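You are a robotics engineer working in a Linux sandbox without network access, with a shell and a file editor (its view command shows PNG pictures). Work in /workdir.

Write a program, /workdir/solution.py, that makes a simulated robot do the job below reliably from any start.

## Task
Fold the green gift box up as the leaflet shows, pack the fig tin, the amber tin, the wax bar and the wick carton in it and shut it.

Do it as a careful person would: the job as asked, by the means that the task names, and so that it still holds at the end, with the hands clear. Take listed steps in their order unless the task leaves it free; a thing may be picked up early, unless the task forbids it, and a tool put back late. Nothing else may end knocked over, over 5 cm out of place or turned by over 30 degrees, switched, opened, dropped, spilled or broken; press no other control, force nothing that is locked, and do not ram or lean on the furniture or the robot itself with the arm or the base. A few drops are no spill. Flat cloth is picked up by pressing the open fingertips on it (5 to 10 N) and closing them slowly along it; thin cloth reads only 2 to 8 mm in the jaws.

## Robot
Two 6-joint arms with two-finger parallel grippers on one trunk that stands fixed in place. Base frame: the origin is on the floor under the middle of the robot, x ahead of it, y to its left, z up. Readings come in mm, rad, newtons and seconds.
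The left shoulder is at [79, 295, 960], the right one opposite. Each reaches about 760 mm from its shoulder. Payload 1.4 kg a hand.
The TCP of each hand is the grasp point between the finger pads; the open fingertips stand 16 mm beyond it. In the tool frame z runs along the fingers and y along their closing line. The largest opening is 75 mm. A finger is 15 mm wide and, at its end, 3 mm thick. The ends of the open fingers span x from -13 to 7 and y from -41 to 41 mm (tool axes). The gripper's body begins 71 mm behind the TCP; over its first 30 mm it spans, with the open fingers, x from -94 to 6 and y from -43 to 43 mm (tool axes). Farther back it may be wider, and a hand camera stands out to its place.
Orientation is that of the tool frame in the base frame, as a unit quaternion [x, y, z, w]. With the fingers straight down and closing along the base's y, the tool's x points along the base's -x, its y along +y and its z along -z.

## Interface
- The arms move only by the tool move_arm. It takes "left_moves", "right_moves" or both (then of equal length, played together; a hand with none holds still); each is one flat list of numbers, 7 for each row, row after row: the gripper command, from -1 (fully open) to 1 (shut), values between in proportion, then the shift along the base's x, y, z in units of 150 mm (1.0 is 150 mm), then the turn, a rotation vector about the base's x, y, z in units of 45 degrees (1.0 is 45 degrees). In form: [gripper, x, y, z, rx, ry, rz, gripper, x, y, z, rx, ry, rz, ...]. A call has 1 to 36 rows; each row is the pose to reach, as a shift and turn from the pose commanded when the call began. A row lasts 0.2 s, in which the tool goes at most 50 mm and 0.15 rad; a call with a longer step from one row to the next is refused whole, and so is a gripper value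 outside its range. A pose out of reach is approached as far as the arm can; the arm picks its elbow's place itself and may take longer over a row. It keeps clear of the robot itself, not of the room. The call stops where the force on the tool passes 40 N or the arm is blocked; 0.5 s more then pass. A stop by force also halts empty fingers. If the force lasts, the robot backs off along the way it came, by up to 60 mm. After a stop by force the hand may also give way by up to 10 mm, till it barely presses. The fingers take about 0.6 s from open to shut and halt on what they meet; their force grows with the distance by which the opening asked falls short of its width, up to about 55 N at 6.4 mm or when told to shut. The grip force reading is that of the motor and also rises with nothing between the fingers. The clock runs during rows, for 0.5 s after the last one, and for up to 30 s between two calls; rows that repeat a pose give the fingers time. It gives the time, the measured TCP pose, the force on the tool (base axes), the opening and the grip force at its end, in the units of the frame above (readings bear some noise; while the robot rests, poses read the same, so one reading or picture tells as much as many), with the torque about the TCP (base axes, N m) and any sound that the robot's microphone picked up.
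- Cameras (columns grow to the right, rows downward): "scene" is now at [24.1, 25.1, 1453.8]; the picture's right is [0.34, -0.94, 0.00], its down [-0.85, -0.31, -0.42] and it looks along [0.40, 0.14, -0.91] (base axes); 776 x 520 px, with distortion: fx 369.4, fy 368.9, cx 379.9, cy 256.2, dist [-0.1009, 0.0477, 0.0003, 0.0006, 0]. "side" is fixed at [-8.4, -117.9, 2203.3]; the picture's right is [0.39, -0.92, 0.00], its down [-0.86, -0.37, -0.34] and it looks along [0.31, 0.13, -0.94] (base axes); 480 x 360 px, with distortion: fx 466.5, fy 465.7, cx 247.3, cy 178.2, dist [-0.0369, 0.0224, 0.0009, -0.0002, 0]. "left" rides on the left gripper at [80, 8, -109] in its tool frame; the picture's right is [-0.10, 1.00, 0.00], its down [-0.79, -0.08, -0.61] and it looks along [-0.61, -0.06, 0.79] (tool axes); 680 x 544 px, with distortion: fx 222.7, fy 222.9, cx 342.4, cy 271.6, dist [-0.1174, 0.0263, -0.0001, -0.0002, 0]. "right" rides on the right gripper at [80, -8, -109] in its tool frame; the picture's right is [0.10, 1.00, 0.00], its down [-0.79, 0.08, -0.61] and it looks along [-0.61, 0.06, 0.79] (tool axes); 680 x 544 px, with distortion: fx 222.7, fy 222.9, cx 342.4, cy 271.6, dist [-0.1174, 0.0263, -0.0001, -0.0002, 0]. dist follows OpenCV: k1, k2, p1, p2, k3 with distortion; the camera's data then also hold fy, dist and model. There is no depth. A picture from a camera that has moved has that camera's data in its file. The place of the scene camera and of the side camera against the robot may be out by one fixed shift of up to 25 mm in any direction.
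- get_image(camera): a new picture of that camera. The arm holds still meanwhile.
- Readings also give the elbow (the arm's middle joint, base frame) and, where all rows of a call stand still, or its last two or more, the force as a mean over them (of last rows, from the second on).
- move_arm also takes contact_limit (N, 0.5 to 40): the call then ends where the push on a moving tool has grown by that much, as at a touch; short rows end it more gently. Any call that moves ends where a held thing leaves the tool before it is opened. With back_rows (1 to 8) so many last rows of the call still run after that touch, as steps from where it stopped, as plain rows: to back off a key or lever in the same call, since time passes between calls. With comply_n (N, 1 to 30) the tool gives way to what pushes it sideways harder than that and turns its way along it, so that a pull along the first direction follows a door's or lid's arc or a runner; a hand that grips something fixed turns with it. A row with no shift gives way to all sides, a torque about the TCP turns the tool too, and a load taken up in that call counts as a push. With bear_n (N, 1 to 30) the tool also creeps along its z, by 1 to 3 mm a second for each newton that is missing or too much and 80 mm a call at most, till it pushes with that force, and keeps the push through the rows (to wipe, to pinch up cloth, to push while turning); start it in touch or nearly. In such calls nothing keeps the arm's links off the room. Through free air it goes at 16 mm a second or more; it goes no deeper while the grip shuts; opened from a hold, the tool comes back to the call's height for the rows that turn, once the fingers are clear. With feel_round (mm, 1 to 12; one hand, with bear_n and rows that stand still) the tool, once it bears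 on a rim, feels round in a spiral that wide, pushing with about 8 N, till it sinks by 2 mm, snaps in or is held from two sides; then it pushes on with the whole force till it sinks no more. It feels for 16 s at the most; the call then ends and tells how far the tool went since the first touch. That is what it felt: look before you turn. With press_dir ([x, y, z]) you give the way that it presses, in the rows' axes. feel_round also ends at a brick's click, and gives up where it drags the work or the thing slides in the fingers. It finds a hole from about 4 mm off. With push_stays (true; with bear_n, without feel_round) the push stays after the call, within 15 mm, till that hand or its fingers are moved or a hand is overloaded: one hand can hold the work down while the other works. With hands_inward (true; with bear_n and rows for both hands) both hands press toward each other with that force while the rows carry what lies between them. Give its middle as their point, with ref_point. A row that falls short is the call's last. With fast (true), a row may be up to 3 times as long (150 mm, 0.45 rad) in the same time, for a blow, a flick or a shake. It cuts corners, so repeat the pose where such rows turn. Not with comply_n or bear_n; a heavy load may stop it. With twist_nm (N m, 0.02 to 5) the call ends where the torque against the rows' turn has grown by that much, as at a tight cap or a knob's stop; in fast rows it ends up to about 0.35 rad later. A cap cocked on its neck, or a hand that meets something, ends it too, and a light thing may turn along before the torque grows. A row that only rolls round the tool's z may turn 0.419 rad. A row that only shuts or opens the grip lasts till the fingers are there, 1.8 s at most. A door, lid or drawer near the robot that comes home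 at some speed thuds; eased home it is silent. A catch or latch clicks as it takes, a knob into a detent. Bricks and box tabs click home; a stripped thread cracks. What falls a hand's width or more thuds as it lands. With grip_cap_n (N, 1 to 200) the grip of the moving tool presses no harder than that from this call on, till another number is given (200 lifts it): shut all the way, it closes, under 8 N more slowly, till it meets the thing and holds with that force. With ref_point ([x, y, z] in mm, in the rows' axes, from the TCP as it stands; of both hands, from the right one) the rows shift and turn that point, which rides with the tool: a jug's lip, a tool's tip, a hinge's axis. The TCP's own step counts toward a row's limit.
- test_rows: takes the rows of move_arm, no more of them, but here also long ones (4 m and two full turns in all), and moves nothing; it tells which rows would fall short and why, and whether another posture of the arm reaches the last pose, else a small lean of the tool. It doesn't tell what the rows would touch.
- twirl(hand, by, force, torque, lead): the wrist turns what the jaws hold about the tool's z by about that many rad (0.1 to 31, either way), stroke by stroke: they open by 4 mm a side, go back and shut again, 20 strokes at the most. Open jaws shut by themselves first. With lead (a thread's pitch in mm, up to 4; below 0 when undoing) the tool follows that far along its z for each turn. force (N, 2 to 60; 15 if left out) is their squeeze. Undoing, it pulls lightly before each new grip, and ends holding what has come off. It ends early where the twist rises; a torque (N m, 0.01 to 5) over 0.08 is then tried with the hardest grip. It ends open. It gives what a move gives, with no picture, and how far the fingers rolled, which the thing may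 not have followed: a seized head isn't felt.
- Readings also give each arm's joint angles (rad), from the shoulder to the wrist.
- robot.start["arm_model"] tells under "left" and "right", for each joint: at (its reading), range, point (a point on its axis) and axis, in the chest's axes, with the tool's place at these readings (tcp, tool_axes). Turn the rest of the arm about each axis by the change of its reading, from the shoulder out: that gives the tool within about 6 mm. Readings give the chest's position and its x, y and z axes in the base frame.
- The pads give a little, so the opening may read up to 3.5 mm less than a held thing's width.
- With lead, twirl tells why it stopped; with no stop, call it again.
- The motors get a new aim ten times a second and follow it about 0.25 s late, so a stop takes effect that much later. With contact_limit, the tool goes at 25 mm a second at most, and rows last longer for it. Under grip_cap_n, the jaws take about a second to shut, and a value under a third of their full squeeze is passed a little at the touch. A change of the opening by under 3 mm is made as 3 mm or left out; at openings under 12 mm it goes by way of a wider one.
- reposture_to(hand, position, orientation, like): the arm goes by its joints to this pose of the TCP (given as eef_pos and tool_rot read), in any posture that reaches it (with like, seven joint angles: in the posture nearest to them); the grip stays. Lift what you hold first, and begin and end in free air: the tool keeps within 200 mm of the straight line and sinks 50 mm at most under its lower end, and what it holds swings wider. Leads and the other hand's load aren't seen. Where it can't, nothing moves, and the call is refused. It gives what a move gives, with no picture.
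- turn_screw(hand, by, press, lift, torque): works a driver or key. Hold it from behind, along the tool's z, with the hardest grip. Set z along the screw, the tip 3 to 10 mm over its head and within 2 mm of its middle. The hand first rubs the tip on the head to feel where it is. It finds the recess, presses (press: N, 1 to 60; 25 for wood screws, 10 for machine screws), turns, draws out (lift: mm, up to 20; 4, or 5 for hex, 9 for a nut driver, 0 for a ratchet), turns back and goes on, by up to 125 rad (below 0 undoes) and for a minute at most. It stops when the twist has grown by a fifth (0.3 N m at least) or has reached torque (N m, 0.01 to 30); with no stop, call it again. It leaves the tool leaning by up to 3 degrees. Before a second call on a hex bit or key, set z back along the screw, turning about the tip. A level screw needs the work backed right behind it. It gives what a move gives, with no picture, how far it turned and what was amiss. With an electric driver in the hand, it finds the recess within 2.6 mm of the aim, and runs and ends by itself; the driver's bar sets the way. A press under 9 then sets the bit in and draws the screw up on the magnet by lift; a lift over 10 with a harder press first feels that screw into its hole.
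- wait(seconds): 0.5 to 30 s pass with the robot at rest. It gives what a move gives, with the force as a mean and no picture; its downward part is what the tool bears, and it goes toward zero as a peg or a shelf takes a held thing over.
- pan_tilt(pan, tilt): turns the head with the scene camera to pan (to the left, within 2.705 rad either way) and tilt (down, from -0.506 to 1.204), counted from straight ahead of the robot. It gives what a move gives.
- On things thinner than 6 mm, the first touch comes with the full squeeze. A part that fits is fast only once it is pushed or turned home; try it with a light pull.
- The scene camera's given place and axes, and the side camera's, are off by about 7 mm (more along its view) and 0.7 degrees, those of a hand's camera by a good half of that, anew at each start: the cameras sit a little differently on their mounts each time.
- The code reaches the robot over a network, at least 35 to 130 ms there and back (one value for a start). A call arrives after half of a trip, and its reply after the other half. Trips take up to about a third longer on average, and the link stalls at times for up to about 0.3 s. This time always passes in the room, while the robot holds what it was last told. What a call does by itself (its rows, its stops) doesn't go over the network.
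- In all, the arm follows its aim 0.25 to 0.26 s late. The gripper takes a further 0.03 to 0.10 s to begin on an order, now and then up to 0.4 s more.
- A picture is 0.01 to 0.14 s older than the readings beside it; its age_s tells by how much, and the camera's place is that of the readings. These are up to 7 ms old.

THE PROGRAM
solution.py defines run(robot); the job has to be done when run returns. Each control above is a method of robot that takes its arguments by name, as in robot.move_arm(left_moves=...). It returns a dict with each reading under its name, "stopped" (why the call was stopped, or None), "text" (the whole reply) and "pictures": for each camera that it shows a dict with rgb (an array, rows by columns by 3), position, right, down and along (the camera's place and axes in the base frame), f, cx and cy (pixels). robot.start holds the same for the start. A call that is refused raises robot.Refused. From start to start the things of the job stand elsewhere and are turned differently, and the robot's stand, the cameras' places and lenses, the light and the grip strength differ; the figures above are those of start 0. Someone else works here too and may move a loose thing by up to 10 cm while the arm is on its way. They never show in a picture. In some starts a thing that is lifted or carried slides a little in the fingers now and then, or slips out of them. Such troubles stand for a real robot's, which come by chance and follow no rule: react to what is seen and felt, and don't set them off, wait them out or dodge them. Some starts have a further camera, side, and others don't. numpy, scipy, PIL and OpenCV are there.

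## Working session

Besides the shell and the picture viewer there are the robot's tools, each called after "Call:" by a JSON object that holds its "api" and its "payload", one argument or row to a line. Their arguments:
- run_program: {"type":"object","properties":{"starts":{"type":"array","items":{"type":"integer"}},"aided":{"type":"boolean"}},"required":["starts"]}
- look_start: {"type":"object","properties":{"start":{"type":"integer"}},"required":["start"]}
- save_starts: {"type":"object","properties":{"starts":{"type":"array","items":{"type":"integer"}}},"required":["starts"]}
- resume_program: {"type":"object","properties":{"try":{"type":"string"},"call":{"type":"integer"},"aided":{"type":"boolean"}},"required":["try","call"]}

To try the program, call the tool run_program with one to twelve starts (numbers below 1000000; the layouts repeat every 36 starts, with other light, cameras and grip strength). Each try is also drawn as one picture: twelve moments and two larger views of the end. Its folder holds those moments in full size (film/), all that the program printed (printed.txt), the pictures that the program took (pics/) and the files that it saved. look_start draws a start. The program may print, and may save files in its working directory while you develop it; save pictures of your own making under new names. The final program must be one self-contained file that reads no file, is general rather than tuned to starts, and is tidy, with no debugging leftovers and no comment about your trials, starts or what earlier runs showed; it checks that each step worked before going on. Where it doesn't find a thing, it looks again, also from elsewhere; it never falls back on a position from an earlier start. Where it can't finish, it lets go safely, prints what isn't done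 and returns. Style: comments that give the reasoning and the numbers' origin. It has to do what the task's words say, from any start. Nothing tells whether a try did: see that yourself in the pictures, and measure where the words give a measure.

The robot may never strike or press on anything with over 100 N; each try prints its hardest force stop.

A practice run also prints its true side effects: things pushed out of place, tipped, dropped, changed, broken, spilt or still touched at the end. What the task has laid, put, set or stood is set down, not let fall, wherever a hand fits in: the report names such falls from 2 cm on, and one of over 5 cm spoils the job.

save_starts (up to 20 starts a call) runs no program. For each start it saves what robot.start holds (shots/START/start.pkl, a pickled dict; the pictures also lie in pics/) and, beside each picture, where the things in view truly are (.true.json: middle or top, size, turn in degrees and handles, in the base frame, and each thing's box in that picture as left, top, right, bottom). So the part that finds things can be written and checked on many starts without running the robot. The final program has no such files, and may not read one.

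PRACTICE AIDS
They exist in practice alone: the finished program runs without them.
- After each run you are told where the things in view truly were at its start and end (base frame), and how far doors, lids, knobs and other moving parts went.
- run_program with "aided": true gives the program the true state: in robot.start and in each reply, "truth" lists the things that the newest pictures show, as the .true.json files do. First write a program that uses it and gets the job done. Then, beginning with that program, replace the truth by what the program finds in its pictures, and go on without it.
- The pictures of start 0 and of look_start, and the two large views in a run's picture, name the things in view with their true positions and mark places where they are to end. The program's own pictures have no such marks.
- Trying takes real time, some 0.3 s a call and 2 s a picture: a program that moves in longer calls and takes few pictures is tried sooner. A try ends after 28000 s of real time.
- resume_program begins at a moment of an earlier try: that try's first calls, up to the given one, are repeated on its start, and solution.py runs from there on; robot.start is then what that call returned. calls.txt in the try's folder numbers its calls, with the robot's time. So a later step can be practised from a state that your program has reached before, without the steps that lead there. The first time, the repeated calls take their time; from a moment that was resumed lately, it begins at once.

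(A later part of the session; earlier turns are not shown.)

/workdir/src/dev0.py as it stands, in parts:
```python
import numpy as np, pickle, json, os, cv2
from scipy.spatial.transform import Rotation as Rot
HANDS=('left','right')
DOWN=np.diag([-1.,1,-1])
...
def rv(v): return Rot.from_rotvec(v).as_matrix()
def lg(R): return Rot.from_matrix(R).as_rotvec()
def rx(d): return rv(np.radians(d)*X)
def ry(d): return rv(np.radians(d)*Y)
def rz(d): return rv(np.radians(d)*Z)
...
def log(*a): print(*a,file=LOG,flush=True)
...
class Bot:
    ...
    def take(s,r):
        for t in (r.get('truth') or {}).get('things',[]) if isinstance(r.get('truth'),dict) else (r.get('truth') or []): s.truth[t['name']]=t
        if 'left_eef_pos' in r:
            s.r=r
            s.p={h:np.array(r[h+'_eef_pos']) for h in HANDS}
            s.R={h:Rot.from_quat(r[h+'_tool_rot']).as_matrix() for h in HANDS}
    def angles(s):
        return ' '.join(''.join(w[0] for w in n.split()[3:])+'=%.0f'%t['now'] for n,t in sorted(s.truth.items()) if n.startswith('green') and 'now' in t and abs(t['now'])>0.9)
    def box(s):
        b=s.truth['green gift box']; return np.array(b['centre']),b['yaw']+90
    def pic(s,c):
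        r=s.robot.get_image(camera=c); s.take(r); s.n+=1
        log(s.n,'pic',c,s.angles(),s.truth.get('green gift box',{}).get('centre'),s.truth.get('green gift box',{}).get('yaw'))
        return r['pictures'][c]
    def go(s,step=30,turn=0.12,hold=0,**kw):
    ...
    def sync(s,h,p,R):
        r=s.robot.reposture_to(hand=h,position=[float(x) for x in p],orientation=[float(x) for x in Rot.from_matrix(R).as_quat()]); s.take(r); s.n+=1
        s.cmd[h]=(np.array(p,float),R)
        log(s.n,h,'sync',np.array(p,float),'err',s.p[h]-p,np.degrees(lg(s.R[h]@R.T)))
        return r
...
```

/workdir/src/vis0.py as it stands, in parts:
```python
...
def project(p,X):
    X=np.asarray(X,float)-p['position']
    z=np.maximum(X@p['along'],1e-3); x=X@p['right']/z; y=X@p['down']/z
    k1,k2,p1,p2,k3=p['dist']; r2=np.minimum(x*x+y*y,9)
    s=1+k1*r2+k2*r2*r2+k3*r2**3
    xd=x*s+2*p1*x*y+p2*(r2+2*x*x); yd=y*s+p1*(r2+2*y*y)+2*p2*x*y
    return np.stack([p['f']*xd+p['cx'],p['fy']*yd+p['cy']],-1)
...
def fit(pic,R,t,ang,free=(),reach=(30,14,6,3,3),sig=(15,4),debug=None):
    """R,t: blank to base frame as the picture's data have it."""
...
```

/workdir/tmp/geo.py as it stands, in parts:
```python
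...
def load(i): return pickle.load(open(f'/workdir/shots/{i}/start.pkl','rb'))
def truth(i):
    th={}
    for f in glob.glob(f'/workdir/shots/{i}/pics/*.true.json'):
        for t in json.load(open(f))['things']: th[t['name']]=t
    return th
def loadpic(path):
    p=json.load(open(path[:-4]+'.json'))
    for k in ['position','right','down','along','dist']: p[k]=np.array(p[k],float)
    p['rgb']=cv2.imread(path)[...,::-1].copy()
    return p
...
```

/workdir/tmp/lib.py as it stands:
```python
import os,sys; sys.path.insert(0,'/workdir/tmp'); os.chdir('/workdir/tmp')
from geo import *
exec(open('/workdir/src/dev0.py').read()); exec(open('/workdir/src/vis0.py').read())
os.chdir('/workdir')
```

View /workdir/tmp/a.png

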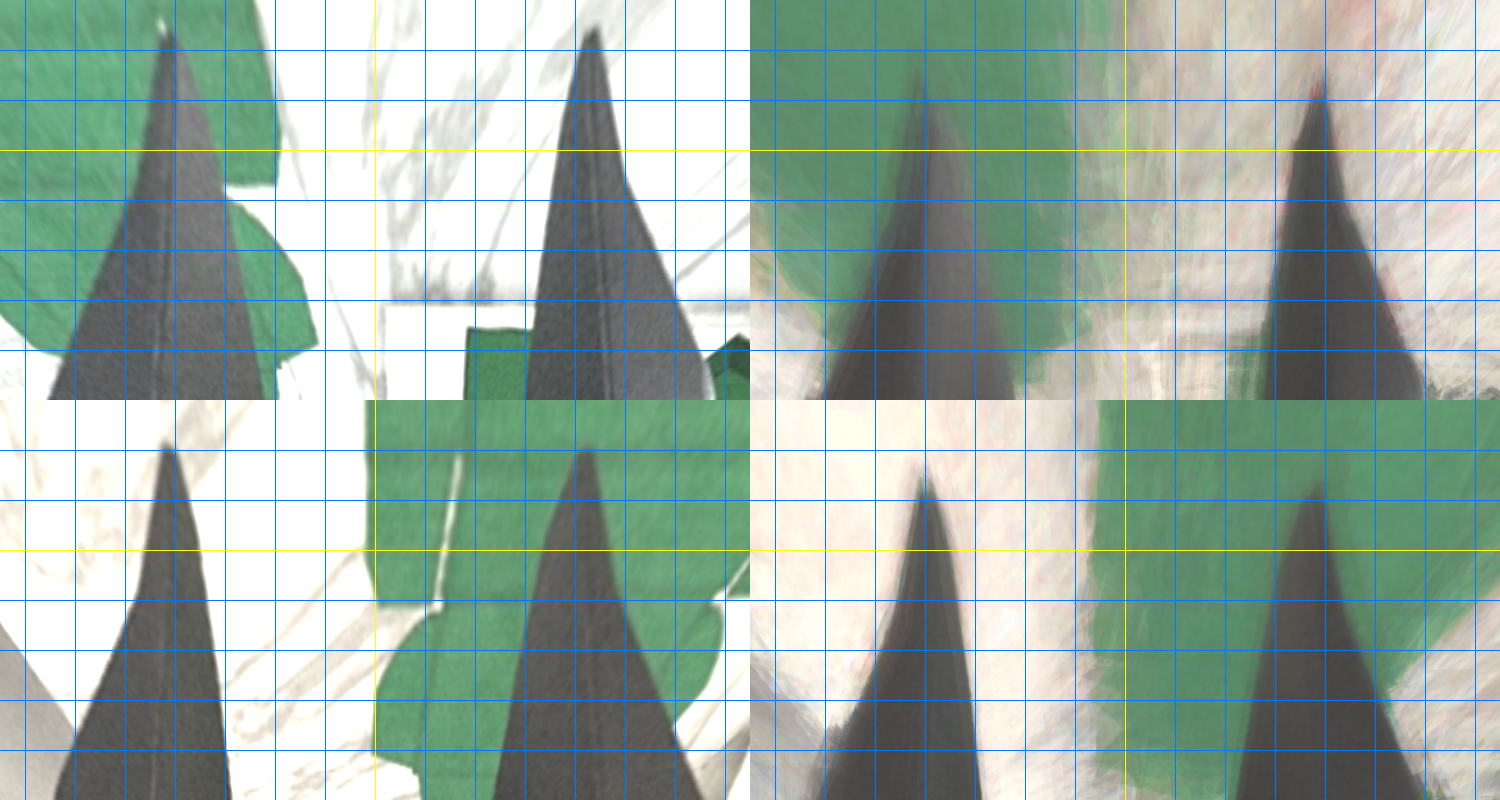

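```bash
cd /workdir; cat >> src/vis0.py <<'E'
def mount(h):
    s=1 if h=='left' else -1
    Rc=np.array([[-0.097*s,0.9953,0],[-0.7873,-0.0767*s,-0.6118],[-0.6089,-0.0594*s,0.791]]).T
    U,_,V=np.linalg.svd(Rc); return U@V,np.array([80,7.8*s,-109.5])
def view(pic,R,t):
    q=dict(pic); q['position']=t; q['right'],q['down'],q['along']=R.T; return q
F_OUT=[(6,40.5,15),(6,41.6,10),(6,42.6,5),(6,43.8,0),(6,45.2,-5),(6,47,-10),(6,51,-20),(6,55,-30)]
F_IN=[(-7,37.5,15),(-11,37.5,10),(-15,37.5,5),(-19,37.5,0),(-27,37.5,-10),(-35,37.5,-20)]
F_END=[(6,38.4,16),(6,39.6,16)]
def finger_points(width=75):
    P=[];N=[]
    for poly,n,m in ((F_OUT,(0,1,0),3),(F_IN,(-1,0,1),3),(F_END,(0,0,1),3)):
        poly=np.array(poly,float)
        for a,b in zip(poly,poly[1:]):
            for s in (np.arange(m)+.5)/m: P.append((a+s*(b-a),(b-a)/np.linalg.norm(b-a),n))
    P=np.array(P,float); P[:,0,1]-=(75-width)/2
    return np.concatenate([P,P*[1,-1,1]])
def fingers(pic,h,width=75,debug=None):
    R0,t0=mount(h); P=finger_points(width); G=np.log(cv2.GaussianBlur(pic['rgb'][...,1].astype(np.float32),(0,0),0.8)+15)
    def proj(x,Q): return project(view(pic,cv2.Rodrigues(np.radians(x[3:]))[0]@R0,t0+x[:3]),Q)
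    x=np.zeros(6); uv=proj(x,P[:,0]); tu=proj(x,P[:,0]+P[:,1])-uv; nn=np.c_[tu[:,1],-tu[:,0]]/np.linalg.norm(tu,axis=1)[:,None]
    nn*=np.sign((nn*(proj(x,P[:,0]+P[:,2])-uv)).sum(1))[:,None]
    def at(m): m=m.astype(np.float32); return cv2.remap(G,m[...,0],m[...,1],cv2.INTER_LINEAR)
    c=uv.mean(0); cand=np.array([(a,b,s) for a in np.arange(-18,19,1.5) for b in np.arange(-21,22,1.5) for s in np.arange(0.92,1.09,0.02)])
    m=c+(uv-c)*cand[:,2,None,None]+cand[:,None,:2]
    tgt=m[np.clip(at(m+1.5*nn)-at(m-1.5*nn),-0.1,0.3).sum(1).argmax()]
    for L in (3,2,2):
        s=np.arange(-L-1,L+1.1,0.5); pr=np.exp(at(tgt[:,None]+nn[:,None]*s[None,:,None])); gr=pr[:,4:]-pr[:,:-4]
        j=gr.argmax(1); i=np.arange(len(j)); ok=(j>0)&(j<gr.shape[1]-1)&(gr[i,j]>0.1*pr[i,j]); j=np.clip(j,1,gr.shape[1]-2)
        a,b,c=gr[i,j-1],gr[i,j],gr[i,j+1]; e=tgt+nn*(s[2:-2][j]+0.25*np.clip((a-c)/np.minimum(a-2*b+c,-1e-6),-2,2))[:,None]
        for it in range(4):
            f=lambda x:((proj(x,P[:,0])-e)*nn).sum(1)*ok
            r=f(x); w=1/np.sqrt(1+(r/0.5)**2) if it or L<3 else np.ones(len(r)); w=w/0.7
            J=np.stack([(f(x+0.01*d)-r)/0.01*w for d in np.eye(6)],1); S=np.diag(1/np.array([3,3,3,.3,.3,.3])**2)
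            x-=np.linalg.solve(J.T@J+S,J.T@(r*w)+S@x)
        tgt=proj(x,P[:,0])
    r=f(x)
    if debug is not None: debug.update(r=r,ok=ok,x=x,sc=((proj(x,P[:,0]+P[:,2])-tgt)*nn).sum(1),uv=tgt)
    return cv2.Rodrigues(np.radians(x[3:]))[0]@R0,t0+x[:3],(ok&(np.abs(r)<1)).mean()
E
cat > tmp/fcal.py <<'E'
exec(open('/workdir/tmp/lib.py').read())
np.set_printoptions(precision=2)
pics=[(load(i)['pictures'][h],h,75) for i in range(36) for h in HANDS]
for it in range(5):
    D=[];Xs=[];Q=[]
    for p,h,w in pics:
        d={}; R,t,q=fingers(p,h,w,d); Q.append(q)
        if q>0.55:
            D.append(np.where(d['ok'],-d['r']/d['sc'],np.nan))
            R0,t0=mount(h); T=np.array([6,0,10.]); Xs.append(R0@(R.T@(T-t))+t0-T)
    D=np.nanmedian(np.array(D).reshape(-1,len(D[0])//2),0).reshape(-1,3).mean(1); m=np.mean(Xs,0)
    print(it,len(Xs),np.median(Q),m,np.std(Xs,0))
    k=0
    for poly,n in ((F_OUT,(0,1,0)),(F_IN,(-1,0,1)),(F_END,(0,0,1))):
        d=D[k:k+len(poly)-1]; k+=len(poly)-1; d=(np.r_[d[0],d]+np.r_[d,d[-1]])/2
        for j in range(len(poly)): poly[j]=tuple(np.round(np.array(poly[j])+d[j]*np.array(n),1).tolist())
print(F_OUT,F_IN,F_END,sep='\n'); print(np.sort(Q))
for n,w in (('000_right',75),('004_right',75),('008_right',50),('011_right',25.1),('000_left',75),('003_left',75),('006_left',50),('010_left',25.1),('018_left',75)):
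    d={}; h=n[4:]; R,t,q=fingers(loadpic(f'runs/004_start13/pics/{n}.png'),h,w,d); R0,t0=mount(h); T=np.array([6,0,10.]); print(n,q,d['x'],R0@(R.T@(T-t))+t0-T)
E
python3 tmp/fcal.py
```

```text
0 72 0.8076923076923077 [-0.03 -0.55 -3.86] [3.29 2.25 3.38]
1 72 0.9230769230769231 [-0.14 -0.56 -3.56] [3.3  2.26 3.48]
2 72 0.9743589743589743 [-0.18 -0.55 -3.47] [3.31 2.26 3.54]
3 72 0.9743589743589743 [-0.21 -0.55 -3.4 ] [3.31 2.26 3.53]
4 72 0.9743589743589743 [-0.21 -0.55 -3.39] [3.31 2.26 3.53]
[(6.0, 41.4, 15.0), (6.0, 42.4, 10.0), (6.0, 43.2, 5.0), (6.0, 44.1, 0.0), (6.0, 44.9, -5.0), (6.0, 46.4, -10.0), (6.0, 50.6, -20.0), (6.0, 54.8, -30.0)]
[(-6.9, 37.5, 14.9), (-11.1, 37.5, 10.1), (-15.5, 37.5, 5.5), (-19.1, 37.5, 0.1), (-25.8, 37.5, -11.2), (-32.9, 37.5, -22.1)]
[(6.0, 38.4, 19.3), (6.0, 39.6, 19.3)]
[0.69 0.77 0.78 0.79 0.79 0.79 0.79 0.81 0.82 0.82 0.83 0.83 0.83 0.86 0.86 0.86 0.88 0.88 0.9  0.91 0.94 0.94 0.95 0.95 0.95 0.96 0.96 0.96 0.96 0.97 0.97 0.97 0.97 0.97 0.97 0.97 0.97 0.99 0.99
 0.99 1.   1.   1.   1.   1.   1.   1.   1.   1.   1.   1.   1.   1.   1.   1.   1.   1.   1.   1.   1.   1.   1.   1.   1.   1.   1.   1.   1.   1.   1.   1.   1.  ]
000_right 1.0 [-4.19  0.29  5.51 -0.1  -0.08  0.01] [ 4.35 -0.48 -5.4 ]
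004_right 0.9358974358974359 [-4.26  0.39  5.65 -0.02 -0.09  0.  ] [ 4.43 -0.43 -5.54]
008_right 0.9871794871794872 [-4.2   0.14  5.8  -0.11 -0.06 -0.04] [ 4.31 -0.42 -5.72]
011_right 0.9487179487179487 [-3.52  0.29  5.36 -0.05 -0.15  0.02] [ 3.83 -0.35 -5.16]
000_left 1.0 [-5.81 -1.78  4.66 -0.12 -0.08  0.15] [ 5.96  1.72 -4.57]
003_left 1.0 [-5.84 -1.89  4.78 -0.16 -0.07  0.14] [ 5.97  1.73 -4.71]
006_left 0.9871794871794872 [-5.81 -1.77  5.17 -0.14 -0.07  0.19] [ 5.94  1.71 -5.09]
010_left 0.9487179487179487 [-4.85 -1.74  3.8  -0.08 -0.16  0.06] [ 5.16  1.67 -3.62]
018_left 0.7948717948717948 [-5.87 -1.91  4.61 -0.18 -0.03  0.15] [ 5.91  1.72 -4.6 ]
```

```bash
cd /workdir; python3 - <<'E'
import re
s=open('src/vis0.py').read()
s=re.sub(r"F_OUT=.*","F_OUT=[(6,41.4,11.6),(6,42.4,6.6),(6,43.2,1.6),(6,44.1,-3.4),(6,44.9,-8.4),(6,46.4,-13.4),(6,50.6,-23.4),(6,54.8,-33.4)]",s,count=1)
s=re.sub(r"F_IN=.*","F_IN=[(-7.1,37.5,11.5),(-11.3,37.5,6.7),(-15.7,37.5,2.1),(-19.3,37.5,-3.3),(-26,37.5,-14.6),(-33.1,37.5,-25.5)]",s,count=1)
s=re.sub(r"F_END=.*","F_END=[(6,38.4,15.9),(6,39.6,15.9)]",s,count=1)
open('src/vis0.py','w').write(s)
E
cat >> src/dev0.py <<'E'
R_ZERO=np.array([[0,0,1],[0,1,0],[-1,0,0.]]); MIR=np.diag([1.,-1,1])
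QLO=np.array([-2.583,-1.536,0.035,-1.536,0.035,-2.059]); QHI=np.array([3.019,2.059,3.054,1.536,3.107,2.059])
def _rot(i,a):
    c,s=np.cos(a),np.sin(a); M=np.eye(3); j,k=(i+1)%3,(i+2)%3; M[j,j]=M[k,k]=c; M[k,j]=s; M[j,k]=-s; return M
def chain(h,q):
    A=_rot(2,q[0]); p1=np.array([60,-300,960.]); p2=p1+A@[20,0,0]
    p3=p2+A@_rot(1,q[1])@[0,0,264]; f=q[1]+q[2]-np.pi/2
    p4=p3+A@_rot(1,f)@[245,0,60]; B=A@_rot(1,f+q[3]); p5=p4+B@[74,0,0]
    R=B@_rot(2,np.pi/2-q[4])@_rot(0,q[5])@R_ZERO; p=p5+R@[44,0,166.3]
    pts=np.array([p1,p2,p3,p4,p5,p5]); ax=np.array([Z,A[:,1],A[:,1],A[:,1],-B[:,2],R[:,2]])
    if h=='left': return MIR@p,MIR@R@MIR,pts@MIR,-ax@MIR
    return p,R,pts,ax
def fk(h,q): return chain(h,q)[:2]
def ik(h,p,R):
    if h=='left': p,R=MIR@p,MIR@R@MIR
    w=p-R@[44,0,166.3]-[60,-300,960]; q1=np.arctan2(w[1],w[0]); A=_rot(2,q1); z=A.T@R[:,2]
    q5=np.pi/2+np.arcsin(np.clip(z[1],-1,1))*-1; f4=np.arctan2(-z[2],z[0]); f4+=2*np.pi*(f4<-np.pi/2)
    M=(A@_rot(1,f4)@_rot(2,np.pi/2-q5)).T@R@R_ZERO.T; q6=np.arctan2(M[2,1],M[1,1])
    r=np.hypot(w[0],w[1])-20-74*np.cos(f4); e=w[2]+74*np.sin(f4); d=np.hypot(r,e); L=np.hypot(245,60)
    c=(264**2+L*L-d*d)/(2*264*L)
    if abs(c)>1: return None
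    q2=np.arctan2(r,e)-np.arccos((264**2+d*d-L*L)/(2*264*d)); q3=np.pi-np.arccos(c)+np.arctan2(60,245)
    return np.array([q1,q2,q3,f4-(q2+q3-np.pi/2),q5,q6])
def margin(h,p,R):
    q=ik(h,np.asarray(p,float),R)
    return -9 if q is None else min((q-QLO).min(),(QHI-q).min())
def joints(r,h): return np.delete(np.array(r[h+'_joint angles']),2)
E
python3 - <<'E'
exec(open('/workdir/tmp/lib.py').read())
np.set_printoptions(precision=3)
for i in (0,3):
  s=load(i)
  for h in HANDS:
    q=joints(s,h); p,R=fk(h,q); print(p-s[h+'_eef_pos'],lg(R@Rot.from_quat(s[h+'_tool_rot']).as_matrix().T),ik(h,p,R)-q)
q=np.array([.3,.5,1.4,.9,1.1,.7])
for h in HANDS:
    p,R,pts,ax=chain(h,q); print(ik(h,p,R)-q,[np.round(np.linalg.norm((fk(h,q+1e-5*e)[0]-p)/1e-5-np.cross(a,p-c)),1) for e,a,c in zip(np.eye(6),ax,pts)])
E
cat > tmp/e.py <<'E'
def run(robot):
    b=Bot(robot); rng=np.random.default_rng(1); D=[]
    c,yaw=b.box()
    for h,s in zip(HANDS,(1,-1)): b.sync(h,[c[0],c[1]+s*170,880],DOWN)
    for k in range(16):
        T={}
        for h,s in zip(HANDS,(1,-1)):
            while True:
                p=np.array([c[0]+rng.uniform(-110,90),c[1]+s*rng.uniform(115,170),rng.uniform(815,860)])
                R=rx(-s*rng.uniform(0,40))@ry(rng.uniform(-35,10))@rz(-s*rng.uniform(-10,90))@DOWN
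                if margin(h,p,R)>0.15: break
            T[h]=(p,R)
        b.go(**T,hold=2); D.append((dict(b.cmd),b.r['t'],{k:v for k,v in b.r.items() if k!='pictures'},{h:b.pic(h) for h in HANDS}))
        for j in range(3):
            T={h:fk(h,ik(h,*b.cmd[h])+rng.normal(0,0.02,6)) for h in HANDS}
            b.go(**T,hold=2); D.append((dict(b.cmd),b.r['t'],{k:v for k,v in b.r.items() if k!='pictures'},{h:b.pic(h) for h in HANDS} if j==2 and k%2 else None))
    pickle.dump(D,open('D.pkl','wb'))
E
cat src/dev0.py src/vis0.py tmp/e.py > solution.py
```

```text
[-0.084  0.181  0.037] [ 0.001  0.002 -0.   ] [ 0. -0.  0. -0.  0.  0.]
[ 0.025  0.198 -0.295] [-0.     0.002  0.003] [-0.  0.  0. -0.  0. -0.]
[-0.217  0.139  0.012] [-0.     0.    -0.001] [-0.  0.  0.  0.  0. -0.]
[ 0.179  0.124 -0.117] [ 0.002  0.    -0.002] [ 0.  0. -0.  0.  0.  0.]
[-0.  0.  0. -0.  0. -0.] [np.float64(0.0), np.float64(0.0), np.float64(0.0), np.float64(0.0), np.float64(0.0), np.float64(0.0)]
[-0.  0.  0. -0.  0. -0.] [np.float64(0.0), np.float64(0.0), np.float64(0.0), np.float64(0.0), np.float64(0.0), np.float64(0.0)]
```

Call:
{"api": "run_program", "payload": {
  "starts": [13],
  "aided": true
}}

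```text
start 13: the program ran to its end; ended at 102 s after 114 calls; force stops 0; side effects: none; picture: runs/006_start13/film.png
truly, at the start (base frame, mm): green gift box middle [398.0, -27.0, 741.0], turned -88.0 degrees; fig tin middle [269.0, -210.0, 749.0], turned -6.0 degrees; green gift box inside top [400.0, -27.0, 742.0], turned -88.0 degrees; amber tin middle [400.0, -235.0, 749.0], turned 120.0 degrees; wax bar middle [327.0, 194.0, 749.0], turned -88.0 degrees; wick carton middle [246.0, 240.0, 749.0], turned -96.0 degrees; green gift box right side middle [403.0, -138.0, 741.0], turned to -0.0 degrees (shut 90.0, open 0.0); green gift box right front ear middle [311.0, -141.0, 741.0], turned to -0.0 degrees (shut 90.0, open 0.0); green gift box left side middle [394.0, 83.0, 741.0], turned to -0.0 degrees (shut 90.0, open 0.0); green gift box left front ear middle [302.0, 80.0, 741.0], turned to -0.0 degrees (shut 90.0, open 0.0); green gift box right back ear middle [492.0, -134.0, 741.0], turned to 0.0 degrees (shut 90.0, open 0.0); green gift box front wall middle [308.0, -31.0, 741.0], turned to -0.0 degrees (shut 90.0, open 0.0); green gift box left back ear middle [483.0, 87.0, 741.0], turned to 0.0 degrees (shut 90.0, open 0.0); green gift box wall top middle [281.0, -32.0, 741.0], turned to -0.0 degrees (shut 90.0, open 0.0); green gift box inner wall middle [254.0, -33.0, 741.0], turned to -0.0 degrees (shut 90.0, open 0.0); green gift box back wall middle [488.0, -24.0, 741.0], turned to -0.0 degrees (shut 90.0, open 0.0)
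truly, at the end (base frame, mm): green gift box middle [398.0, -27.0, 741.0], turned -88.0 degrees; fig tin middle [269.0, -210.0, 749.0], turned -6.0 degrees; green gift box inside top [400.0, -27.0, 742.0], turned -88.0 degrees; amber tin middle [400.0, -235.0, 749.0], turned 120.0 degrees; wax bar middle [327.0, 194.0, 749.0], turned -88.0 degrees; wick carton middle [246.0, 240.0, 749.0], turned -96.0 degrees; green gift box left side middle [394.0, 83.0, 741.0], turned to -0.0 degrees (shut 90.0, open 0.0); green gift box left back ear middle [483.0, 87.0, 741.0], turned to 0.0 degrees (shut 90.0, open 0.0); green gift box right side middle [403.0, -138.0, 741.0], turned to -0.0 degrees (shut 90.0, open 0.0); green gift box right front ear middle [311.0, -141.0, 741.0], turned to -0.0 degrees (shut 90.0, open 0.0); green gift box right back ear middle [492.0, -134.0, 741.0], turned to 0.0 degrees (shut 90.0, open 0.0); green gift box left front ear middle [302.0, 80.0, 741.0], turned to -0.0 degrees (shut 90.0, open 0.0); green gift box left lid wing middle [573.0, 80.0, 741.0], turned to 0.0 degrees (shut 90.0, open 0.0); green gift box front wall middle [308.0, -31.0, 741.0], turned to -0.0 degrees (shut 90.0, open 0.0); green gift box back wall middle [488.0, -24.0, 741.0], turned to -0.0 degrees (shut 90.0, open 0.0); green gift box wall top middle [281.0, -32.0, 741.0], turned to -0.0 degrees (shut 90.0, open 0.0)
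truly, parts that move: green gift box right side turns from 90 (shut) to 0 (open) degrees: -0 at the start, -0 to -0 on the way, -0 at the end; green gift box right front ear turns from 90 (shut) to 0 (open) degrees: -0 at the start, -0 to -0 on the way, -0 at the end; green gift box left side turns from 90 (shut) to 0 (open) degrees: -0 at the start, -0 to -0 on the way, -0 at the end; green gift box left front ear turns from 90 (shut) to 0 (open) degrees: -0 at the start, -0 to -0 on the way, -0 at the end; green gift box right back ear turns from 90 (shut) to 0 (open) degrees: 0 at the start, 0 to 0 on the way, 0 at the end; green gift box front wall turns from 90 (shut) to 0 (open) degrees: -0 at the start, -0 to -0 on the way, -0 at the end; green gift box left back ear turns from 90 (shut) to 0 (open) degrees: 0 at the start, 0 to 0 on the way, 0 at the end; green gift box wall top turns from 90 (shut) to 0 (open) degrees: -0 at the start, -0 to -0 on the way, -0 at the end
```

```bash
cd /workdir; cat > tmp/an.py <<'E'
exec(open('/workdir/tmp/lib.py').read())
D=pickle.load(open(sorted(glob.glob('runs/*/D.pkl'))[-1],'rb'))
np.set_printoptions(precision=0)
for h in HANDS:
    qc=np.array([ik(h,*d[0][h]) for d in D]); qm=np.array([joints(d[2],h) for d in D])
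    dq=np.diff(qm,axis=0); e=(qm-qc)[1:]
    print(h)
    for j in range(6):
        up=dq[:,j]>0.004; dn=dq[:,j]<-0.004; big=np.abs(dq[:,j])>0.08
        print(j,'mrad: up small %.1f±%.1f big %.1f±%.1f | down small %.1f±%.1f big %.1f±%.1f'%tuple(1e3*f(e[m,j]) for m in (up&~big,up&big,dn&~big,dn&big) for f in (np.mean,np.std)))
np.set_printoptions(precision=1)
R0=rz(2.2); t0=np.array([398,-27.3,740.75]); out={}
for h in HANDS:
    Rm,tm,_=fingers(loadpic(f'runs/004_start13/pics/000_{h}.png'),h); L=[]
    for k,d in enumerate(D):
        if d[3] is None: continue
        p=d[3][h]; o=fit(p,R0,t0,{})
        if o is None or o[3]<80: print('bad',k); continue
        R,t=o[:2]; dR=R0@R.T; eye=dR@(p['position']-t)+t0; Rc=dR@np.c_[p['right'],p['down'],p['along']]
        Rt=Rc@Rm.T; pt=eye-Rt@tm; q=joints(d[2],h); pr,Rr=fk(h,q)
        L.append((q,pt,Rt,ik(h,*d[0][h])))
        if h=='right' and k<30: print(k,o[3],pt-pr,np.degrees(lg(Rt@Rr.T)),'dq',np.degrees(ik(h,pt,Rt)-q))
    out[h]=L
pickle.dump(out,open('tmp/true.pkl','wb'))
from scipy.optimize import least_squares
for h,L in out.items():
  for mode in ('offs','offs+tool','offs+tool+grav','offs+tool+grav+lash'):
    def res(x):
        r=[]
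        for q,pt,Rt,qc in L:
            p,R,pts,ax=chain(h,q); com=p+R@[-30,0,-120]
            tau=np.array([np.cross(com-pts[j],[0,0,-10])@ax[j]/1000 for j in range(6)])
            dq=x[:6]+(x[12:18]*tau if 'grav' in mode else 0)+(x[18:24]*np.clip((q-qc)/0.003,-1,1) if 'lash' in mode else 0)
            p,R=fk(h,q+np.radians(dq))
            if 'tool' in mode: p=p+R@x[6:9]; R=R@rv(np.radians(x[9:12]))
            r.append(np.r_[pt-p,np.degrees(lg(Rt@R.T))*3])
        return np.r_[np.ravel(r),x*0.2]
    s=least_squares(res,np.zeros(24)); r=s.fun[:-24].reshape(-1,6)
    print(h,mode,r.std(0)/[1,1,1,3,3,3],s.x)
E
python3 tmp/an.py
```

```text
left
0 mrad: up small -4.3±3.3 big -5.0±3.7 | down small 3.1±3.6 big 5.4±2.7
1 mrad: up small -10.4±1.9 big -11.9±3.1 | down small 11.1±6.1 big 14.6±4.1
2 mrad: up small -3.3±3.5 big -10.0±4.2 | down small 9.0±5.0 big 8.2±5.7
3 mrad: up small -4.8±4.7 big -6.3±2.4 | down small 7.9±5.5 big 12.2±5.5
4 mrad: up small -4.1±3.2 big -6.7±2.5 | down small 6.9±3.0 big 9.2±2.1
5 mrad: up small -4.7±4.5 big -7.4±1.8 | down small 3.2±3.0 big 6.3±2.6
right
0 mrad: up small -3.0±3.3 big -4.4±3.6 | down small 4.3±2.4 big 7.6±3.1
1 mrad: up small -11.1±3.1 big -15.2±7.5 | down small 10.9±8.4 big 15.5±1.8
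2 mrad: up small -4.0±4.6 big -6.4±3.3 | down small 9.1±4.5 big 13.6±12.4
3 mrad: up small -2.8±5.7 big -12.8±5.4 | down small 3.0±6.3 big 5.5±3.2
4 mrad: up small -4.9±2.9 big -3.9±4.6 | down small 6.9±3.8 big 8.9±3.7
5 mrad: up small -7.4±2.6 big -8.0±3.9 | down small 7.2±4.2 big 9.2±2.4
0 245 [ 2.9 -5.8 -2.3] [-1.4  1.4 -0.3] dq [-0.6  2.2 -3.1  2.6  0.8 -0.2]
4 289 [ 0.7 -2.4 -4.6] [-0.8  2.  -0.1] dq [-0.2  2.2 -1.5  1.6  0.5 -0.4]
7 254 [ 1.7 -3.8 -4.5] [-0.7  2.  -0.5] dq [-0.6  2.2 -1.6  1.6  0.5 -0.3]
8 248 [ 0.7 -5.6 -7.5] [-1.1  1.8 -0.5] dq [-0.7  1.9 -1.3  1.6  0.3 -0.4]
12 285 [ 2.5 -5.2 -2.1] [-1.6  1.4  0. ] dq [-0.4  1.9 -2.3  2.2  1.  -0.5]
15 292 [ 3.4 -7.3 -2.8] [-1.8  1.5 -0.4] dq [-0.8  2.1 -2.3  2.4  1.1 -0.5]
16 263 [ 0.7 -3.6 -2.6] [-1.2  1.6 -0.1] dq [-0.3  1.8 -2.1  2.3  0.7 -0.3]
20 249 [ 1.9 -6.5 -3.9] [-1.3  1.4 -0.4] dq [-0.7  1.7 -1.7  1.8  0.5 -0.5]
23 264 [ 2.3 -7.4 -4.3] [-1.5  1.5 -0.4] dq [-0.8  1.8 -1.8  2.   0.7 -0.5]
24 227 [ 1.5 -5.2 -4. ] [-1.5  1.5 -0.2] dq [-0.4  1.9 -2.2  2.3  0.7 -0.4]
28 260 [ 0.7 -4.6 -7.2] [-1.2  1.9 -0.4] dq [-0.6  2.  -1.5  1.8  0.4 -0.5]
left offs [1.9 3.2 1.7 0.4 0.2 0.2] [-1.3  2.2 -2.4  3.4 -0.4  1.2  0.   0.   0.   0.   0.   0.   0.   0.   0.   0.   0.   0.   0.   0.   0.   0.   0.   0. ]
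left offs+tool [1.7 3.  1.6 0.5 0.3 0.2] [-1.5  1.5 -1.7  3.3 -0.4  0.8 -3.  -0.7  2.2  0.1  0.1 -0.3  0.   0.   0.   0.   0.   0.   0.   0.   0.   0.   0.   0. ]
left offs+tool+grav [1.3 2.9 1.2 0.5 0.3 0.2] [-1.2  3.1 -3.4  3.1 -0.1  0.6 -2.2  0.2  0.9  0.2  0.  -0.8 -0.  -0.4  0.6  0.2 -0.8 -1.8  0.   0.   0.   0.   0.   0. ]
left offs+tool+grav+lash [1.3 2.5 1.  0.5 0.2 0.2] [-1.1  2.6 -3.7  3.3 -0.1  0.4 -3.2  0.7  1.1  0.1 -0.1 -1.   0.  -0.3  0.8 -0.1 -1.1 -2.   0.2  0.1 -0.   0.   0.2 -0. ]
right offs [1.6 1.9 1.3 0.2 0.2 0.2] [-0.5  1.7 -1.6  1.8  0.7 -0.4  0.   0.   0.   0.   0.   0.   0.   0.   0.   0.   0.   0.   0.   0.   0.   0.   0.   0. ]
right offs+tool [1.4 1.8 1.1 0.3 0.2 0.1] [-0.6  1.  -1.   1.7  0.9 -0.4 -1.7 -0.5  2.3 -0.4  0.1  0.   0.   0.   0.   0.   0.   0.   0.   0.   0.   0.   0.   0. ]
right offs+tool+grav [0.9 1.6 0.7 0.3 0.2 0.1] [-0.5  2.4 -1.8  1.9  0.9 -0.5 -1.5 -0.7  1.3 -0.1 -0.1  0.1  0.  -0.3  0.1  0.7 -2.3  1.1  0.   0.   0.   0.   0.   0. ]
right offs+tool+grav+lash [0.8 1.5 0.6 0.2 0.2 0.1] [-0.6  2.5 -2.1  1.9  0.8 -0.5 -1.7 -0.6  0.9 -0.  -0.2  0.   0.  -0.3  0.3  0.6 -2.   0.3  0.2  0.  -0.  -0.1  0.1  0. ]
```

```bash
cd /workdir; cat > src/dev1.py <<'E'
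FRIC=np.array([.005,.012,.008,.007,.006,.007])
class Dev(Bot):
    """Targets are true poses; the box's true place anchors the hand cameras."""
    def __init__(s,robot,state=None):
        Bot.__init__(s,robot)
        s.dq={h:np.zeros(6) for h in HANDS}; s.fc={h:np.zeros(6) for h in HANDS}; s.aim={h:s.cmd[h] for h in HANDS}; s.mnt={}; s.ang={}
        if state:
            f=sorted(glob.glob(f'/workdir/runs/{state[0]}*/state_{state[1]}.pkl'))[0]
            tr=s.truth; s.__dict__.update(pickle.load(open(f,'rb'))); s.truth.update(tr)
        else:
            for h in HANDS: s.mnt[h]=fingers(robot.start['pictures'][h],h)[:2]
            s.rebox()
    def save(s,name):
        pickle.dump({k:v for k,v in s.__dict__.items() if k not in ('robot','r')},open(f'state_{name}.pkl','wb')); log('SAVED',name,'at call',s.n); print('saved',name,s.n)
    def rebox(s):
        c,yaw=s.box(); s.B=rz(yaw); s.c=np.array([c[0],c[1],740.])
    def P(s,u,v,z): return s.c+s.B@[u,v,z]
    def true(s,h): return fk(h,joints(s.r,h)+s.dq[h])
    def at(s,h,pt=(1.5,0,16)):
        p,R=s.true(h); return (p+R@pt-s.c)@s.B
    def T(s,uvz,R,g=None,pt=(1.5,0,16)):
        R=s.B@R@DOWN; p=s.P(*uvz)-R@pt
        return (p,R) if g is None else (p,R,g)
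    def tang(s):
        return {''.join(w[0] for w in n.split()[3:]):t['now'] for n,t in s.truth.items() if n.startswith('green') and 'now' in t}
    def look(s,h,pt=(1.5,0,16)):
        p=s.pic(h); s.rebox(); t0=s.c+[0,0,.75]; Rm,tm=s.mnt[h]; pt0,Rt0=s.true(h)
        v=view(p,Rt0@Rm,pt0+Rt0@tm); o=fit(v,s.B,t0,s.tang())
        if o is None or o[3]<60: log('   look failed'); return
        R,t=o[:2]; dR=s.B@R.T; s.dq[h]=ik(h,dR@(pt0-t)+t0,dR@Rt0)-joints(s.r,h)
        log('   look',h,o[3],'moved',(s.true(h)[0]-pt0)@s.B,'tip',s.at(h,pt))
    def mv(s,step=30,turn=0.12,hold=1,pt=None,note='',**kw):
        ways={h:kw.pop(h) for h in HANDS if h in kw}
        ways={h:(w if isinstance(w,list) else [w]) for h,w in ways.items()}
        seq={h:[] for h in ways}; cur={h:(*s.aim[h],s.g[h]) for h in ways}
        for k in range(max(len(w) for w in ways.values())):
            n=1; seg={}
            for h,w in ways.items():
                p0,R0,g0=cur[h]; t=w[min(k,len(w)-1)]
                p1=p0 if t[0] is None else np.array(t[0],float); R1=R0 if t[1] is None else t[1]; g1=g0 if len(t)<3 else t[2]
                d=p1-p0; a=lg(R1@R0.T); seg[h]=(p0,R0,d,a,g0,g1); cur[h]=(p1,R1,g1)
                n=max(n,int(np.ceil(np.linalg.norm(d)/step)),int(np.ceil(np.linalg.norm(a)/turn)))
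            for h,(p0,R0,d,a,g0,g1) in seg.items():
                seq[h]+=[(p0+d*i/n,rv(a*i/n)@R0,g0+(g1-g0)*i/n) for i in range(1,n+1)]
        rows={}
        for h in seq:
            q0=ik(h,*s.aim[h]); rows[h]=[]
            for p,R,g in seq[h]+seq[h][-1:]*hold:
                q=ik(h,p,R)
                if margin(h,p,R)<0: log('LIMIT',h,p,q)
                s.fc[h]=np.clip(s.fc[h]+3*(q-q0),-FRIC,FRIC); q0=q
                rows[h].append((*fk(h,q-s.dq[h]+s.fc[h]),g))
            s.aim[h]=seq[h][-1][:2]
        for a in range(0,len(rows[h]),36):
            args={}
            for h in rows:
                p0,R0=s.cmd[h]; args[h+'_moves']=[float(x) for p,R,g in rows[h][a:a+36] for x in (g,*((p-p0)/150),*(lg(R@R0.T)/(np.pi/4)))]
            r=s.robot.move_arm(**args,**kw); s.take(r); s.n+=1
            extra=[l[:150] for l in r['text'].split('\n') if l.split(':')[0] not in r or l.startswith('sound') or l.startswith('heard')]
            for h in rows:
                p,R,s.g[h]=rows[h][a:a+36][-1]; s.cmd[h]=(p,R)
                if r['stopped'] or 'reach' in r['text'] or 'bear_n' in kw: s.cmd[h]=(s.p[h].copy(),s.R[h].copy()); s.aim[h]=s.true(h); s.fc[h]*=0
            if r['stopped']: break
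        for h in rows:
            k=np.array(pt if pt is not None else (1.5,0,16)); p,R=s.aim[h]
            log(s.n,note,h[0],'aim',(p+R@k-s.c)@s.B,'is',s.at(h,k),'F',np.array(r.get(h+'_mean force',r[h+'_ft_force']))@s.B,'w',r[h+'_grip_width'],r['stopped'] or '',extra or '',s.angles())
        return r
    def begin(s,left,right):
        for h,t in (('left',left),('right',right)): s.sync(h,*t[:2]); s.aim[h]=t[:2]
E
sed -i 's/^import numpy as np, pickle, json, os, cv2/import numpy as np, pickle, json, os, cv2, glob/' src/dev0.py
cat > mk.sh <<'E'
cat /workdir/src/dev0.py /workdir/src/vis0.py /workdir/src/dev1.py /workdir/tmp/e.py > /workdir/solution.py
E
cat > tmp/e.py <<'E'
def run(robot):
    b=Dev(robot); T=b.T
    RL=rz(-90)@ry(-30); F=(1.5,-37.5,16)
    b.begin(T((0,65,80),RL),T((0,-145,60),rx(10),pt=F))
    b.look('left'); b.look('right',F)
    b.mv(left=T((0,65,15),RL,1),right=T((0,-145,12),rx(10),-1,F),step=15)
    b.look('left'); b.look('right',F)
    b.mv(left=T((0,65,-18),RL,1),step=6)
    b.save('held')
    R=rx(10)
    for p in ((0,-141,5),(0,-141,-2),(0,-130,-2),(0,-118,-2)):
        b.mv(right=T(p,R,-1,F),step=4,pt=F)
    b.look('right',F)
    for p in ((0,-118,4),(0,-118,10),(0,-116,16),(0,-110,22),(0,-100,25),(0,-86,25)):
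        b.mv(right=T(p,R,-1,F),step=3,pt=F)
    b.look('right',F)
    b.mv(right=T((0,-145,25),R,-1,F),step=10,pt=F)
    b.look('right',F)
E
sh mk.sh
```

```text
(no output)
```

Call:
{"api": "run_program", "payload": {
  "starts": [13],
  "aided": true
}}

```text
start 13: the program ran to its end; ended at 22 s after 22 calls; force stops 0; side effects: gift is still touched; picture: runs/007_start13/film.png
truly, at the start (base frame, mm): green gift box middle [398.0, -27.0, 741.0], turned -88.0 degrees; fig tin middle [269.0, -210.0, 749.0], turned -6.0 degrees; green gift box inside top [400.0, -27.0, 742.0], turned -88.0 degrees; amber tin middle [400.0, -235.0, 749.0], turned 120.0 degrees; wax bar middle [327.0, 194.0, 749.0], turned -88.0 degrees; wick carton middle [246.0, 240.0, 749.0], turned -96.0 degrees; green gift box right side middle [403.0, -138.0, 741.0], turned to -0.0 degrees (shut 90.0, open 0.0); green gift box right front ear middle [311.0, -141.0, 741.0], turned to -0.0 degrees (shut 90.0, open 0.0); green gift box left side middle [394.0, 83.0, 741.0], turned to -0.0 degrees (shut 90.0, open 0.0); green gift box left front ear middle [302.0, 80.0, 741.0], turned to -0.0 degrees (shut 90.0, open 0.0); green gift box right back ear middle [492.0, -134.0, 741.0], turned to 0.0 degrees (shut 90.0, open 0.0); green gift box front wall middle [308.0, -31.0, 741.0], turned to -0.0 degrees (shut 90.0, open 0.0); green gift box left back ear middle [483.0, 87.0, 741.0], turned to 0.0 degrees (shut 90.0, open 0.0); green gift box wall top middle [281.0, -32.0, 741.0], turned to -0.0 degrees (shut 90.0, open 0.0); green gift box inner wall middle [254.0, -33.0, 741.0], turned to -0.0 degrees (shut 90.0, open 0.0); green gift box back wall middle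 [488.0, -24.0, 741.0], turned to -0.0 degrees (shut 90.0, open 0.0)
truly, at the end (base frame, mm): green gift box middle [398.0, -28.0, 741.0], turned -88.0 degrees; fig tin middle [269.0, -210.0, 749.0], turned -6.0 degrees; green gift box inside top [400.0, -28.0, 742.0], turned -88.0 degrees; amber tin middle [400.0, -235.0, 749.0], turned 120.0 degrees; wax bar middle [327.0, 194.0, 749.0], turned -88.0 degrees; wick carton middle [246.0, 240.0, 749.0], turned -96.0 degrees; green gift box left side middle [394.0, 83.0, 741.0], turned to 0.0 degrees (shut 90.0, open 0.0); green gift box right side middle [402.0, -138.0, 741.0], turned to 0.5 degrees (shut 90.0, open 0.0); green gift box left front ear middle [303.0, 79.0, 741.0], turned to -0.0 degrees (shut 90.0, open 0.0); green gift box right front ear middle [311.0, -141.0, 741.0], turned to -0.0 degrees (shut 90.0, open 0.0); green gift box left back ear middle [484.0, 86.0, 741.0], turned to 0.0 degrees (shut 90.0, open 0.0); green gift box right back ear middle [492.0, -135.0, 741.0], turned to 0.0 degrees (shut 90.0, open 0.0); green gift box front wall middle [308.0, -31.0, 741.0], turned to 0.0 degrees (shut 90.0, open 0.0); green gift box back wall middle [488.0, -24.0, 741.0], turned to 0.0 degrees (shut 90.0, open 0.0); green gift box wall top middle [281.0, -32.0, 741.0], turned to -0.0 degrees (shut 90.0, open 0.0); green gift box inner wall middle [255.0, -33.0, 741.0], turned to -0.0 degrees (shut 90.0, open 0.0)
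truly, parts that move: green gift box right side turns from 90 (shut) to 0 (open) degrees: -0 at the start, -0 to 3.9 on the way, 0.5 at the end; green gift box right front ear turns from 90 (shut) to 0 (open) degrees: -0 at the start, -0 to -0 on the way, -0 at the end; green gift box left side turns from 90 (shut) to 0 (open) degrees: -0 at the start, -0 to -0 on the way, 0 at the end; green gift box left front ear turns from 90 (shut) to 0 (open) degrees: -0 at the start, -0 to -0 on the way, -0 at the end; green gift box right back ear turns from 90 (shut) to 0 (open) degrees: 0 at the start, 0 to 0 on the way, 0 at the end; green gift box front wall turns from 90 (shut) to 0 (open) degrees: -0 at the start, -0 to -0 on the way, 0 at the end; green gift box left back ear turns from 90 (shut) to 0 (open) degrees: 0 at the start, 0 to 0 on the way, 0 at the end; green gift box wall top turns from 90 (shut) to 0 (open) degrees: -0 at the start, -0 to -0 on the way, -0 at the end
saved held 8
```

```bash
cd /workdir; cat > L <<'E'
#!/bin/sh
d=$(ls -d /workdir/runs/${1}* | tail -1); cut -c1-${2:-200} $d/log.txt
E
chmod +x L; ./L
```

```text
1 left sync [395.5  44.7 834.6] err [4.8 0.4 7.7] [-0.2 -0.9  0.5]
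2 right sync [ 403.4 -137.7  822.3] err [0.  0.7 0.7] [-0.5 -0.  -0.3]
3 pic left  [398.0, -27.0, 741.0] -88.0
   look left 267 moved [ 1.2 10.6 -5.6] tip [ 4.5 75.8 81.4]
4 pic right  [398.0, -27.0, 741.0] -88.0
   look right 220 moved [ 1.9 -4.8 -2.3] tip [   1.  -149.8   59.7]
5  l aim [ 0. 65. 15.] is [-1.4 66.5 15.4] F [ 0.4 -0.7  1.4] w 0.0   
5  r aim [   0.  -108.1   18.5] is [   1.2 -109.7   19.8] F [-1.1 -0.4  1.7] w 75.0   
6 pic left  [398.0, -27.0, 741.0] -88.0
   look left 219 moved [0.4 0.6 1.7] tip [-1.  67.1 17. ]
7 pic right  [398.0, -27.0, 741.0] -88.0
   look right 134 moved [-2.4 -0.7  1.9] tip [  -1.5 -147.5   15.8]
8  l aim [  0.  65. -18.] is [-1.4 67.3  1.4] F [-5.   5.9 16.1] w 0.0   
SAVED held at call 8
9  r aim [  -0. -141.    5.] is [  -3.2 -142.6    2.7] F [-1.3 -1.2  2. ] w 75.0   
10  r aim [  -0. -141.   -2.] is [  -3.  -142.1   -1.2] F [-3.2 -1.6  3.8] w 75.0   
11  r aim [  -0. -130.   -2.] is [  -3.6 -133.4   -0.3] F [-3.3 -1.2  2.1] w 75.0   
12  r aim [   0. -118.   -2.] is [  -4.  -132.1   -0.5] F [-3.6 -6.1  2.2] w 75.0   
13 pic right  [398.0, -27.0, 741.0] -88.0
   look right 98 moved [ 0.8 -2.8  0.3] tip [  -3.2 -134.8   -0.1]
14  r aim [   0. -118.    4.] is [  -3.3 -134.9    4.2] F [-1.9 -3.7 -1.4] w 75.0   rs=4
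15  r aim [   0. -118.   10.] is [  -2.5 -123.     8.9] F [ 2.4  0.1 -1.9] w 75.0   
16  r aim [  -0. -116.   16.] is [   0.  -120.4   13.1] F [-0.2  0.6 -1.1] w 75.0   
17  r aim [   0. -110.   22.] is [   0.6 -112.4   19.3] F [-0.3 -1.  -1.9] w 75.0   
18  r aim [   0. -100.   25.] is [   0.4 -103.1   23.2] F [-1.3 -0.3 -0.2] w 75.0   
19  r aim [  0. -86.  25.] is [ -0.4 -88.5  25.3] F [-3.3 -1.3  0.2] w 75.0   
20 pic right  [398.0, -28.0, 741.0] -88.0
   look right 108 moved [ 2.6 -0.5 -1.3] tip [  2.3 -88.   24. ]
21  r aim [   0. -145.   25.] is [  -2.4 -145.9   22.5] F [3.3 1.1 0.1] w 75.0   
22 pic right  [398.0, -28.0, 741.0] -88.0
   look right 137 moved [-1.2  3.2 -0.5] tip [  -3.6 -142.6   21.9]
```

```bash
cd /workdir; cat > tmp/e.py <<'E'
def run(robot):
    b=Dev(robot,('007','held')); T=b.T
    F=(1.5,-37.5,16); R=rx(10)
    for p in ((0,-141,5),(0,-141,-2),(0,-130,-2),(0,-105,-2),(0,-105,3),(0,-105,8),(0,-105,13),(0,-105,18),(0,-105,23)):
        b.mv(right=T(p,R,-1,F),step=3,pt=F)
    b.look('right',F)
    if b.tang()['rs']<5: return
    for v in (-115,-105,-95,-86,-76,-66,-56):
        b.mv(right=T((0,v,25),R,-1,F),step=5,pt=F)
        b.mv(right=T((0,-125,25),R,-1,F),step=10,pt=F,note='free')
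    b.look('right',F); b.save('side')
    for k in range(4):
        b.take(robot.wait(seconds=2*3**k if k<3 else 30)); log(b.angles())
    b.look('left')
E
sh mk.sh
```

```text
(no output)
```

Call:
{"api": "resume_program", "payload": {
  "try": "007_start13",
  "call": 8,
  "aided": true
}}

```text
start 13: the program ran to its end; ended at 19 s after 10 calls; force stops 0; side effects: gift is still touched; picture: runs/008_start13/film.png
truly, at the start (base frame, mm): green gift box middle [398.0, -27.0, 741.0], turned -88.0 degrees; fig tin middle [269.0, -210.0, 749.0], turned -6.0 degrees; green gift box inside top [400.0, -27.0, 742.0], turned -88.0 degrees; amber tin middle [400.0, -235.0, 749.0], turned 120.0 degrees; wax bar middle [327.0, 194.0, 749.0], turned -88.0 degrees; wick carton middle [246.0, 240.0, 749.0], turned -96.0 degrees; green gift box right side middle [403.0, -138.0, 741.0], turned to -0.0 degrees (shut 90.0, open 0.0); green gift box right front ear middle [311.0, -141.0, 741.0], turned to -0.0 degrees (shut 90.0, open 0.0); green gift box left side middle [394.0, 83.0, 741.0], turned to -0.0 degrees (shut 90.0, open 0.0); green gift box left front ear middle [302.0, 80.0, 741.0], turned to -0.0 degrees (shut 90.0, open 0.0); green gift box right back ear middle [492.0, -134.0, 741.0], turned to 0.0 degrees (shut 90.0, open 0.0); green gift box front wall middle [308.0, -31.0, 741.0], turned to -0.0 degrees (shut 90.0, open 0.0); green gift box left back ear middle [483.0, 87.0, 741.0], turned to 0.0 degrees (shut 90.0, open 0.0); green gift box wall top middle [281.0, -32.0, 741.0], turned to -0.0 degrees (shut 90.0, open 0.0); green gift box inner wall middle [254.0, -33.0, 741.0], turned to -0.0 degrees (shut 90.0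, open 0.0); green gift box back wall middle [488.0, -24.0, 741.0], turned to -0.0 degrees (shut 90.0, open 0.0)
truly, at the end (base frame, mm): green gift box middle [399.0, -27.0, 741.0], turned -88.0 degrees; fig tin middle [269.0, -210.0, 749.0], turned -6.0 degrees; green gift box inside top [400.0, -27.0, 742.0], turned -88.0 degrees; amber tin middle [400.0, -235.0, 749.0], turned 120.0 degrees; wax bar middle [327.0, 194.0, 749.0], turned -88.0 degrees; wick carton middle [246.0, 240.0, 749.0], turned -96.0 degrees; green gift box left side middle [394.0, 83.0, 742.0], turned to 1.1 degrees (shut 90.0, open 0.0); green gift box right side middle [403.0, -138.0, 741.0], turned to -0.0 degrees (shut 90.0, open 0.0); green gift box left front ear middle [303.0, 79.0, 742.0], turned to 0.0 degrees (shut 90.0, open 0.0); green gift box left back ear middle [484.0, 86.0, 742.0], turned to 0.0 degrees (shut 90.0, open 0.0); green gift box right front ear middle [311.0, -141.0, 741.0], turned to 0.0 degrees (shut 90.0, open 0.0); green gift box right back ear middle [492.0, -134.0, 741.0], turned to 0.3 degrees (shut 90.0, open 0.0); green gift box front wall middle [309.0, -31.0, 741.0], turned to 0.0 degrees (shut 90.0, open 0.0); green gift box back wall middle [489.0, -24.0, 741.0], turned to 0.0 degrees (shut 90.0, open 0.0); green gift box wall top middle [282.0, -32.0, 741.0], turned to -0.0 degrees (shut 90.0, open 0.0); green gift box inner wall middle [255.0, -33.0, 741.0], turned to -0.0 degrees (shut 90.0, open 0.0)
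truly, parts that move: green gift box right side turns from 90 (shut) to 0 (open) degrees: -0 at the start, -0 to 9.2 on the way, -0 at the end; green gift box right front ear turns from 90 (shut) to 0 (open) degrees: -0 at the start, -0 to -0 on the way, 0 at the end; green gift box left side turns from 90 (shut) to 0 (open) degrees: -0 at the start, -0 to 1.1 on the way, 1.1 at the end; green gift box left front ear turns from 90 (shut) to 0 (open) degrees: -0 at the start, -0 to -0 on the way, 0 at the end; green gift box right back ear turns from 90 (shut) to 0 (open) degrees: 0 at the start, 0 to 0.3 on the way, 0.3 at the end; green gift box front wall turns from 90 (shut) to 0 (open) degrees: -0 at the start, -0 to -0 on the way, 0 at the end; green gift box left back ear turns from 90 (shut) to 0 (open) degrees: 0 at the start, 0 to 0 on the way, 0 at the end; green gift box wall top turns from 90 (shut) to 0 (open) degrees: -0 at the start, -0 to -0 on the way, -0 at the end
```

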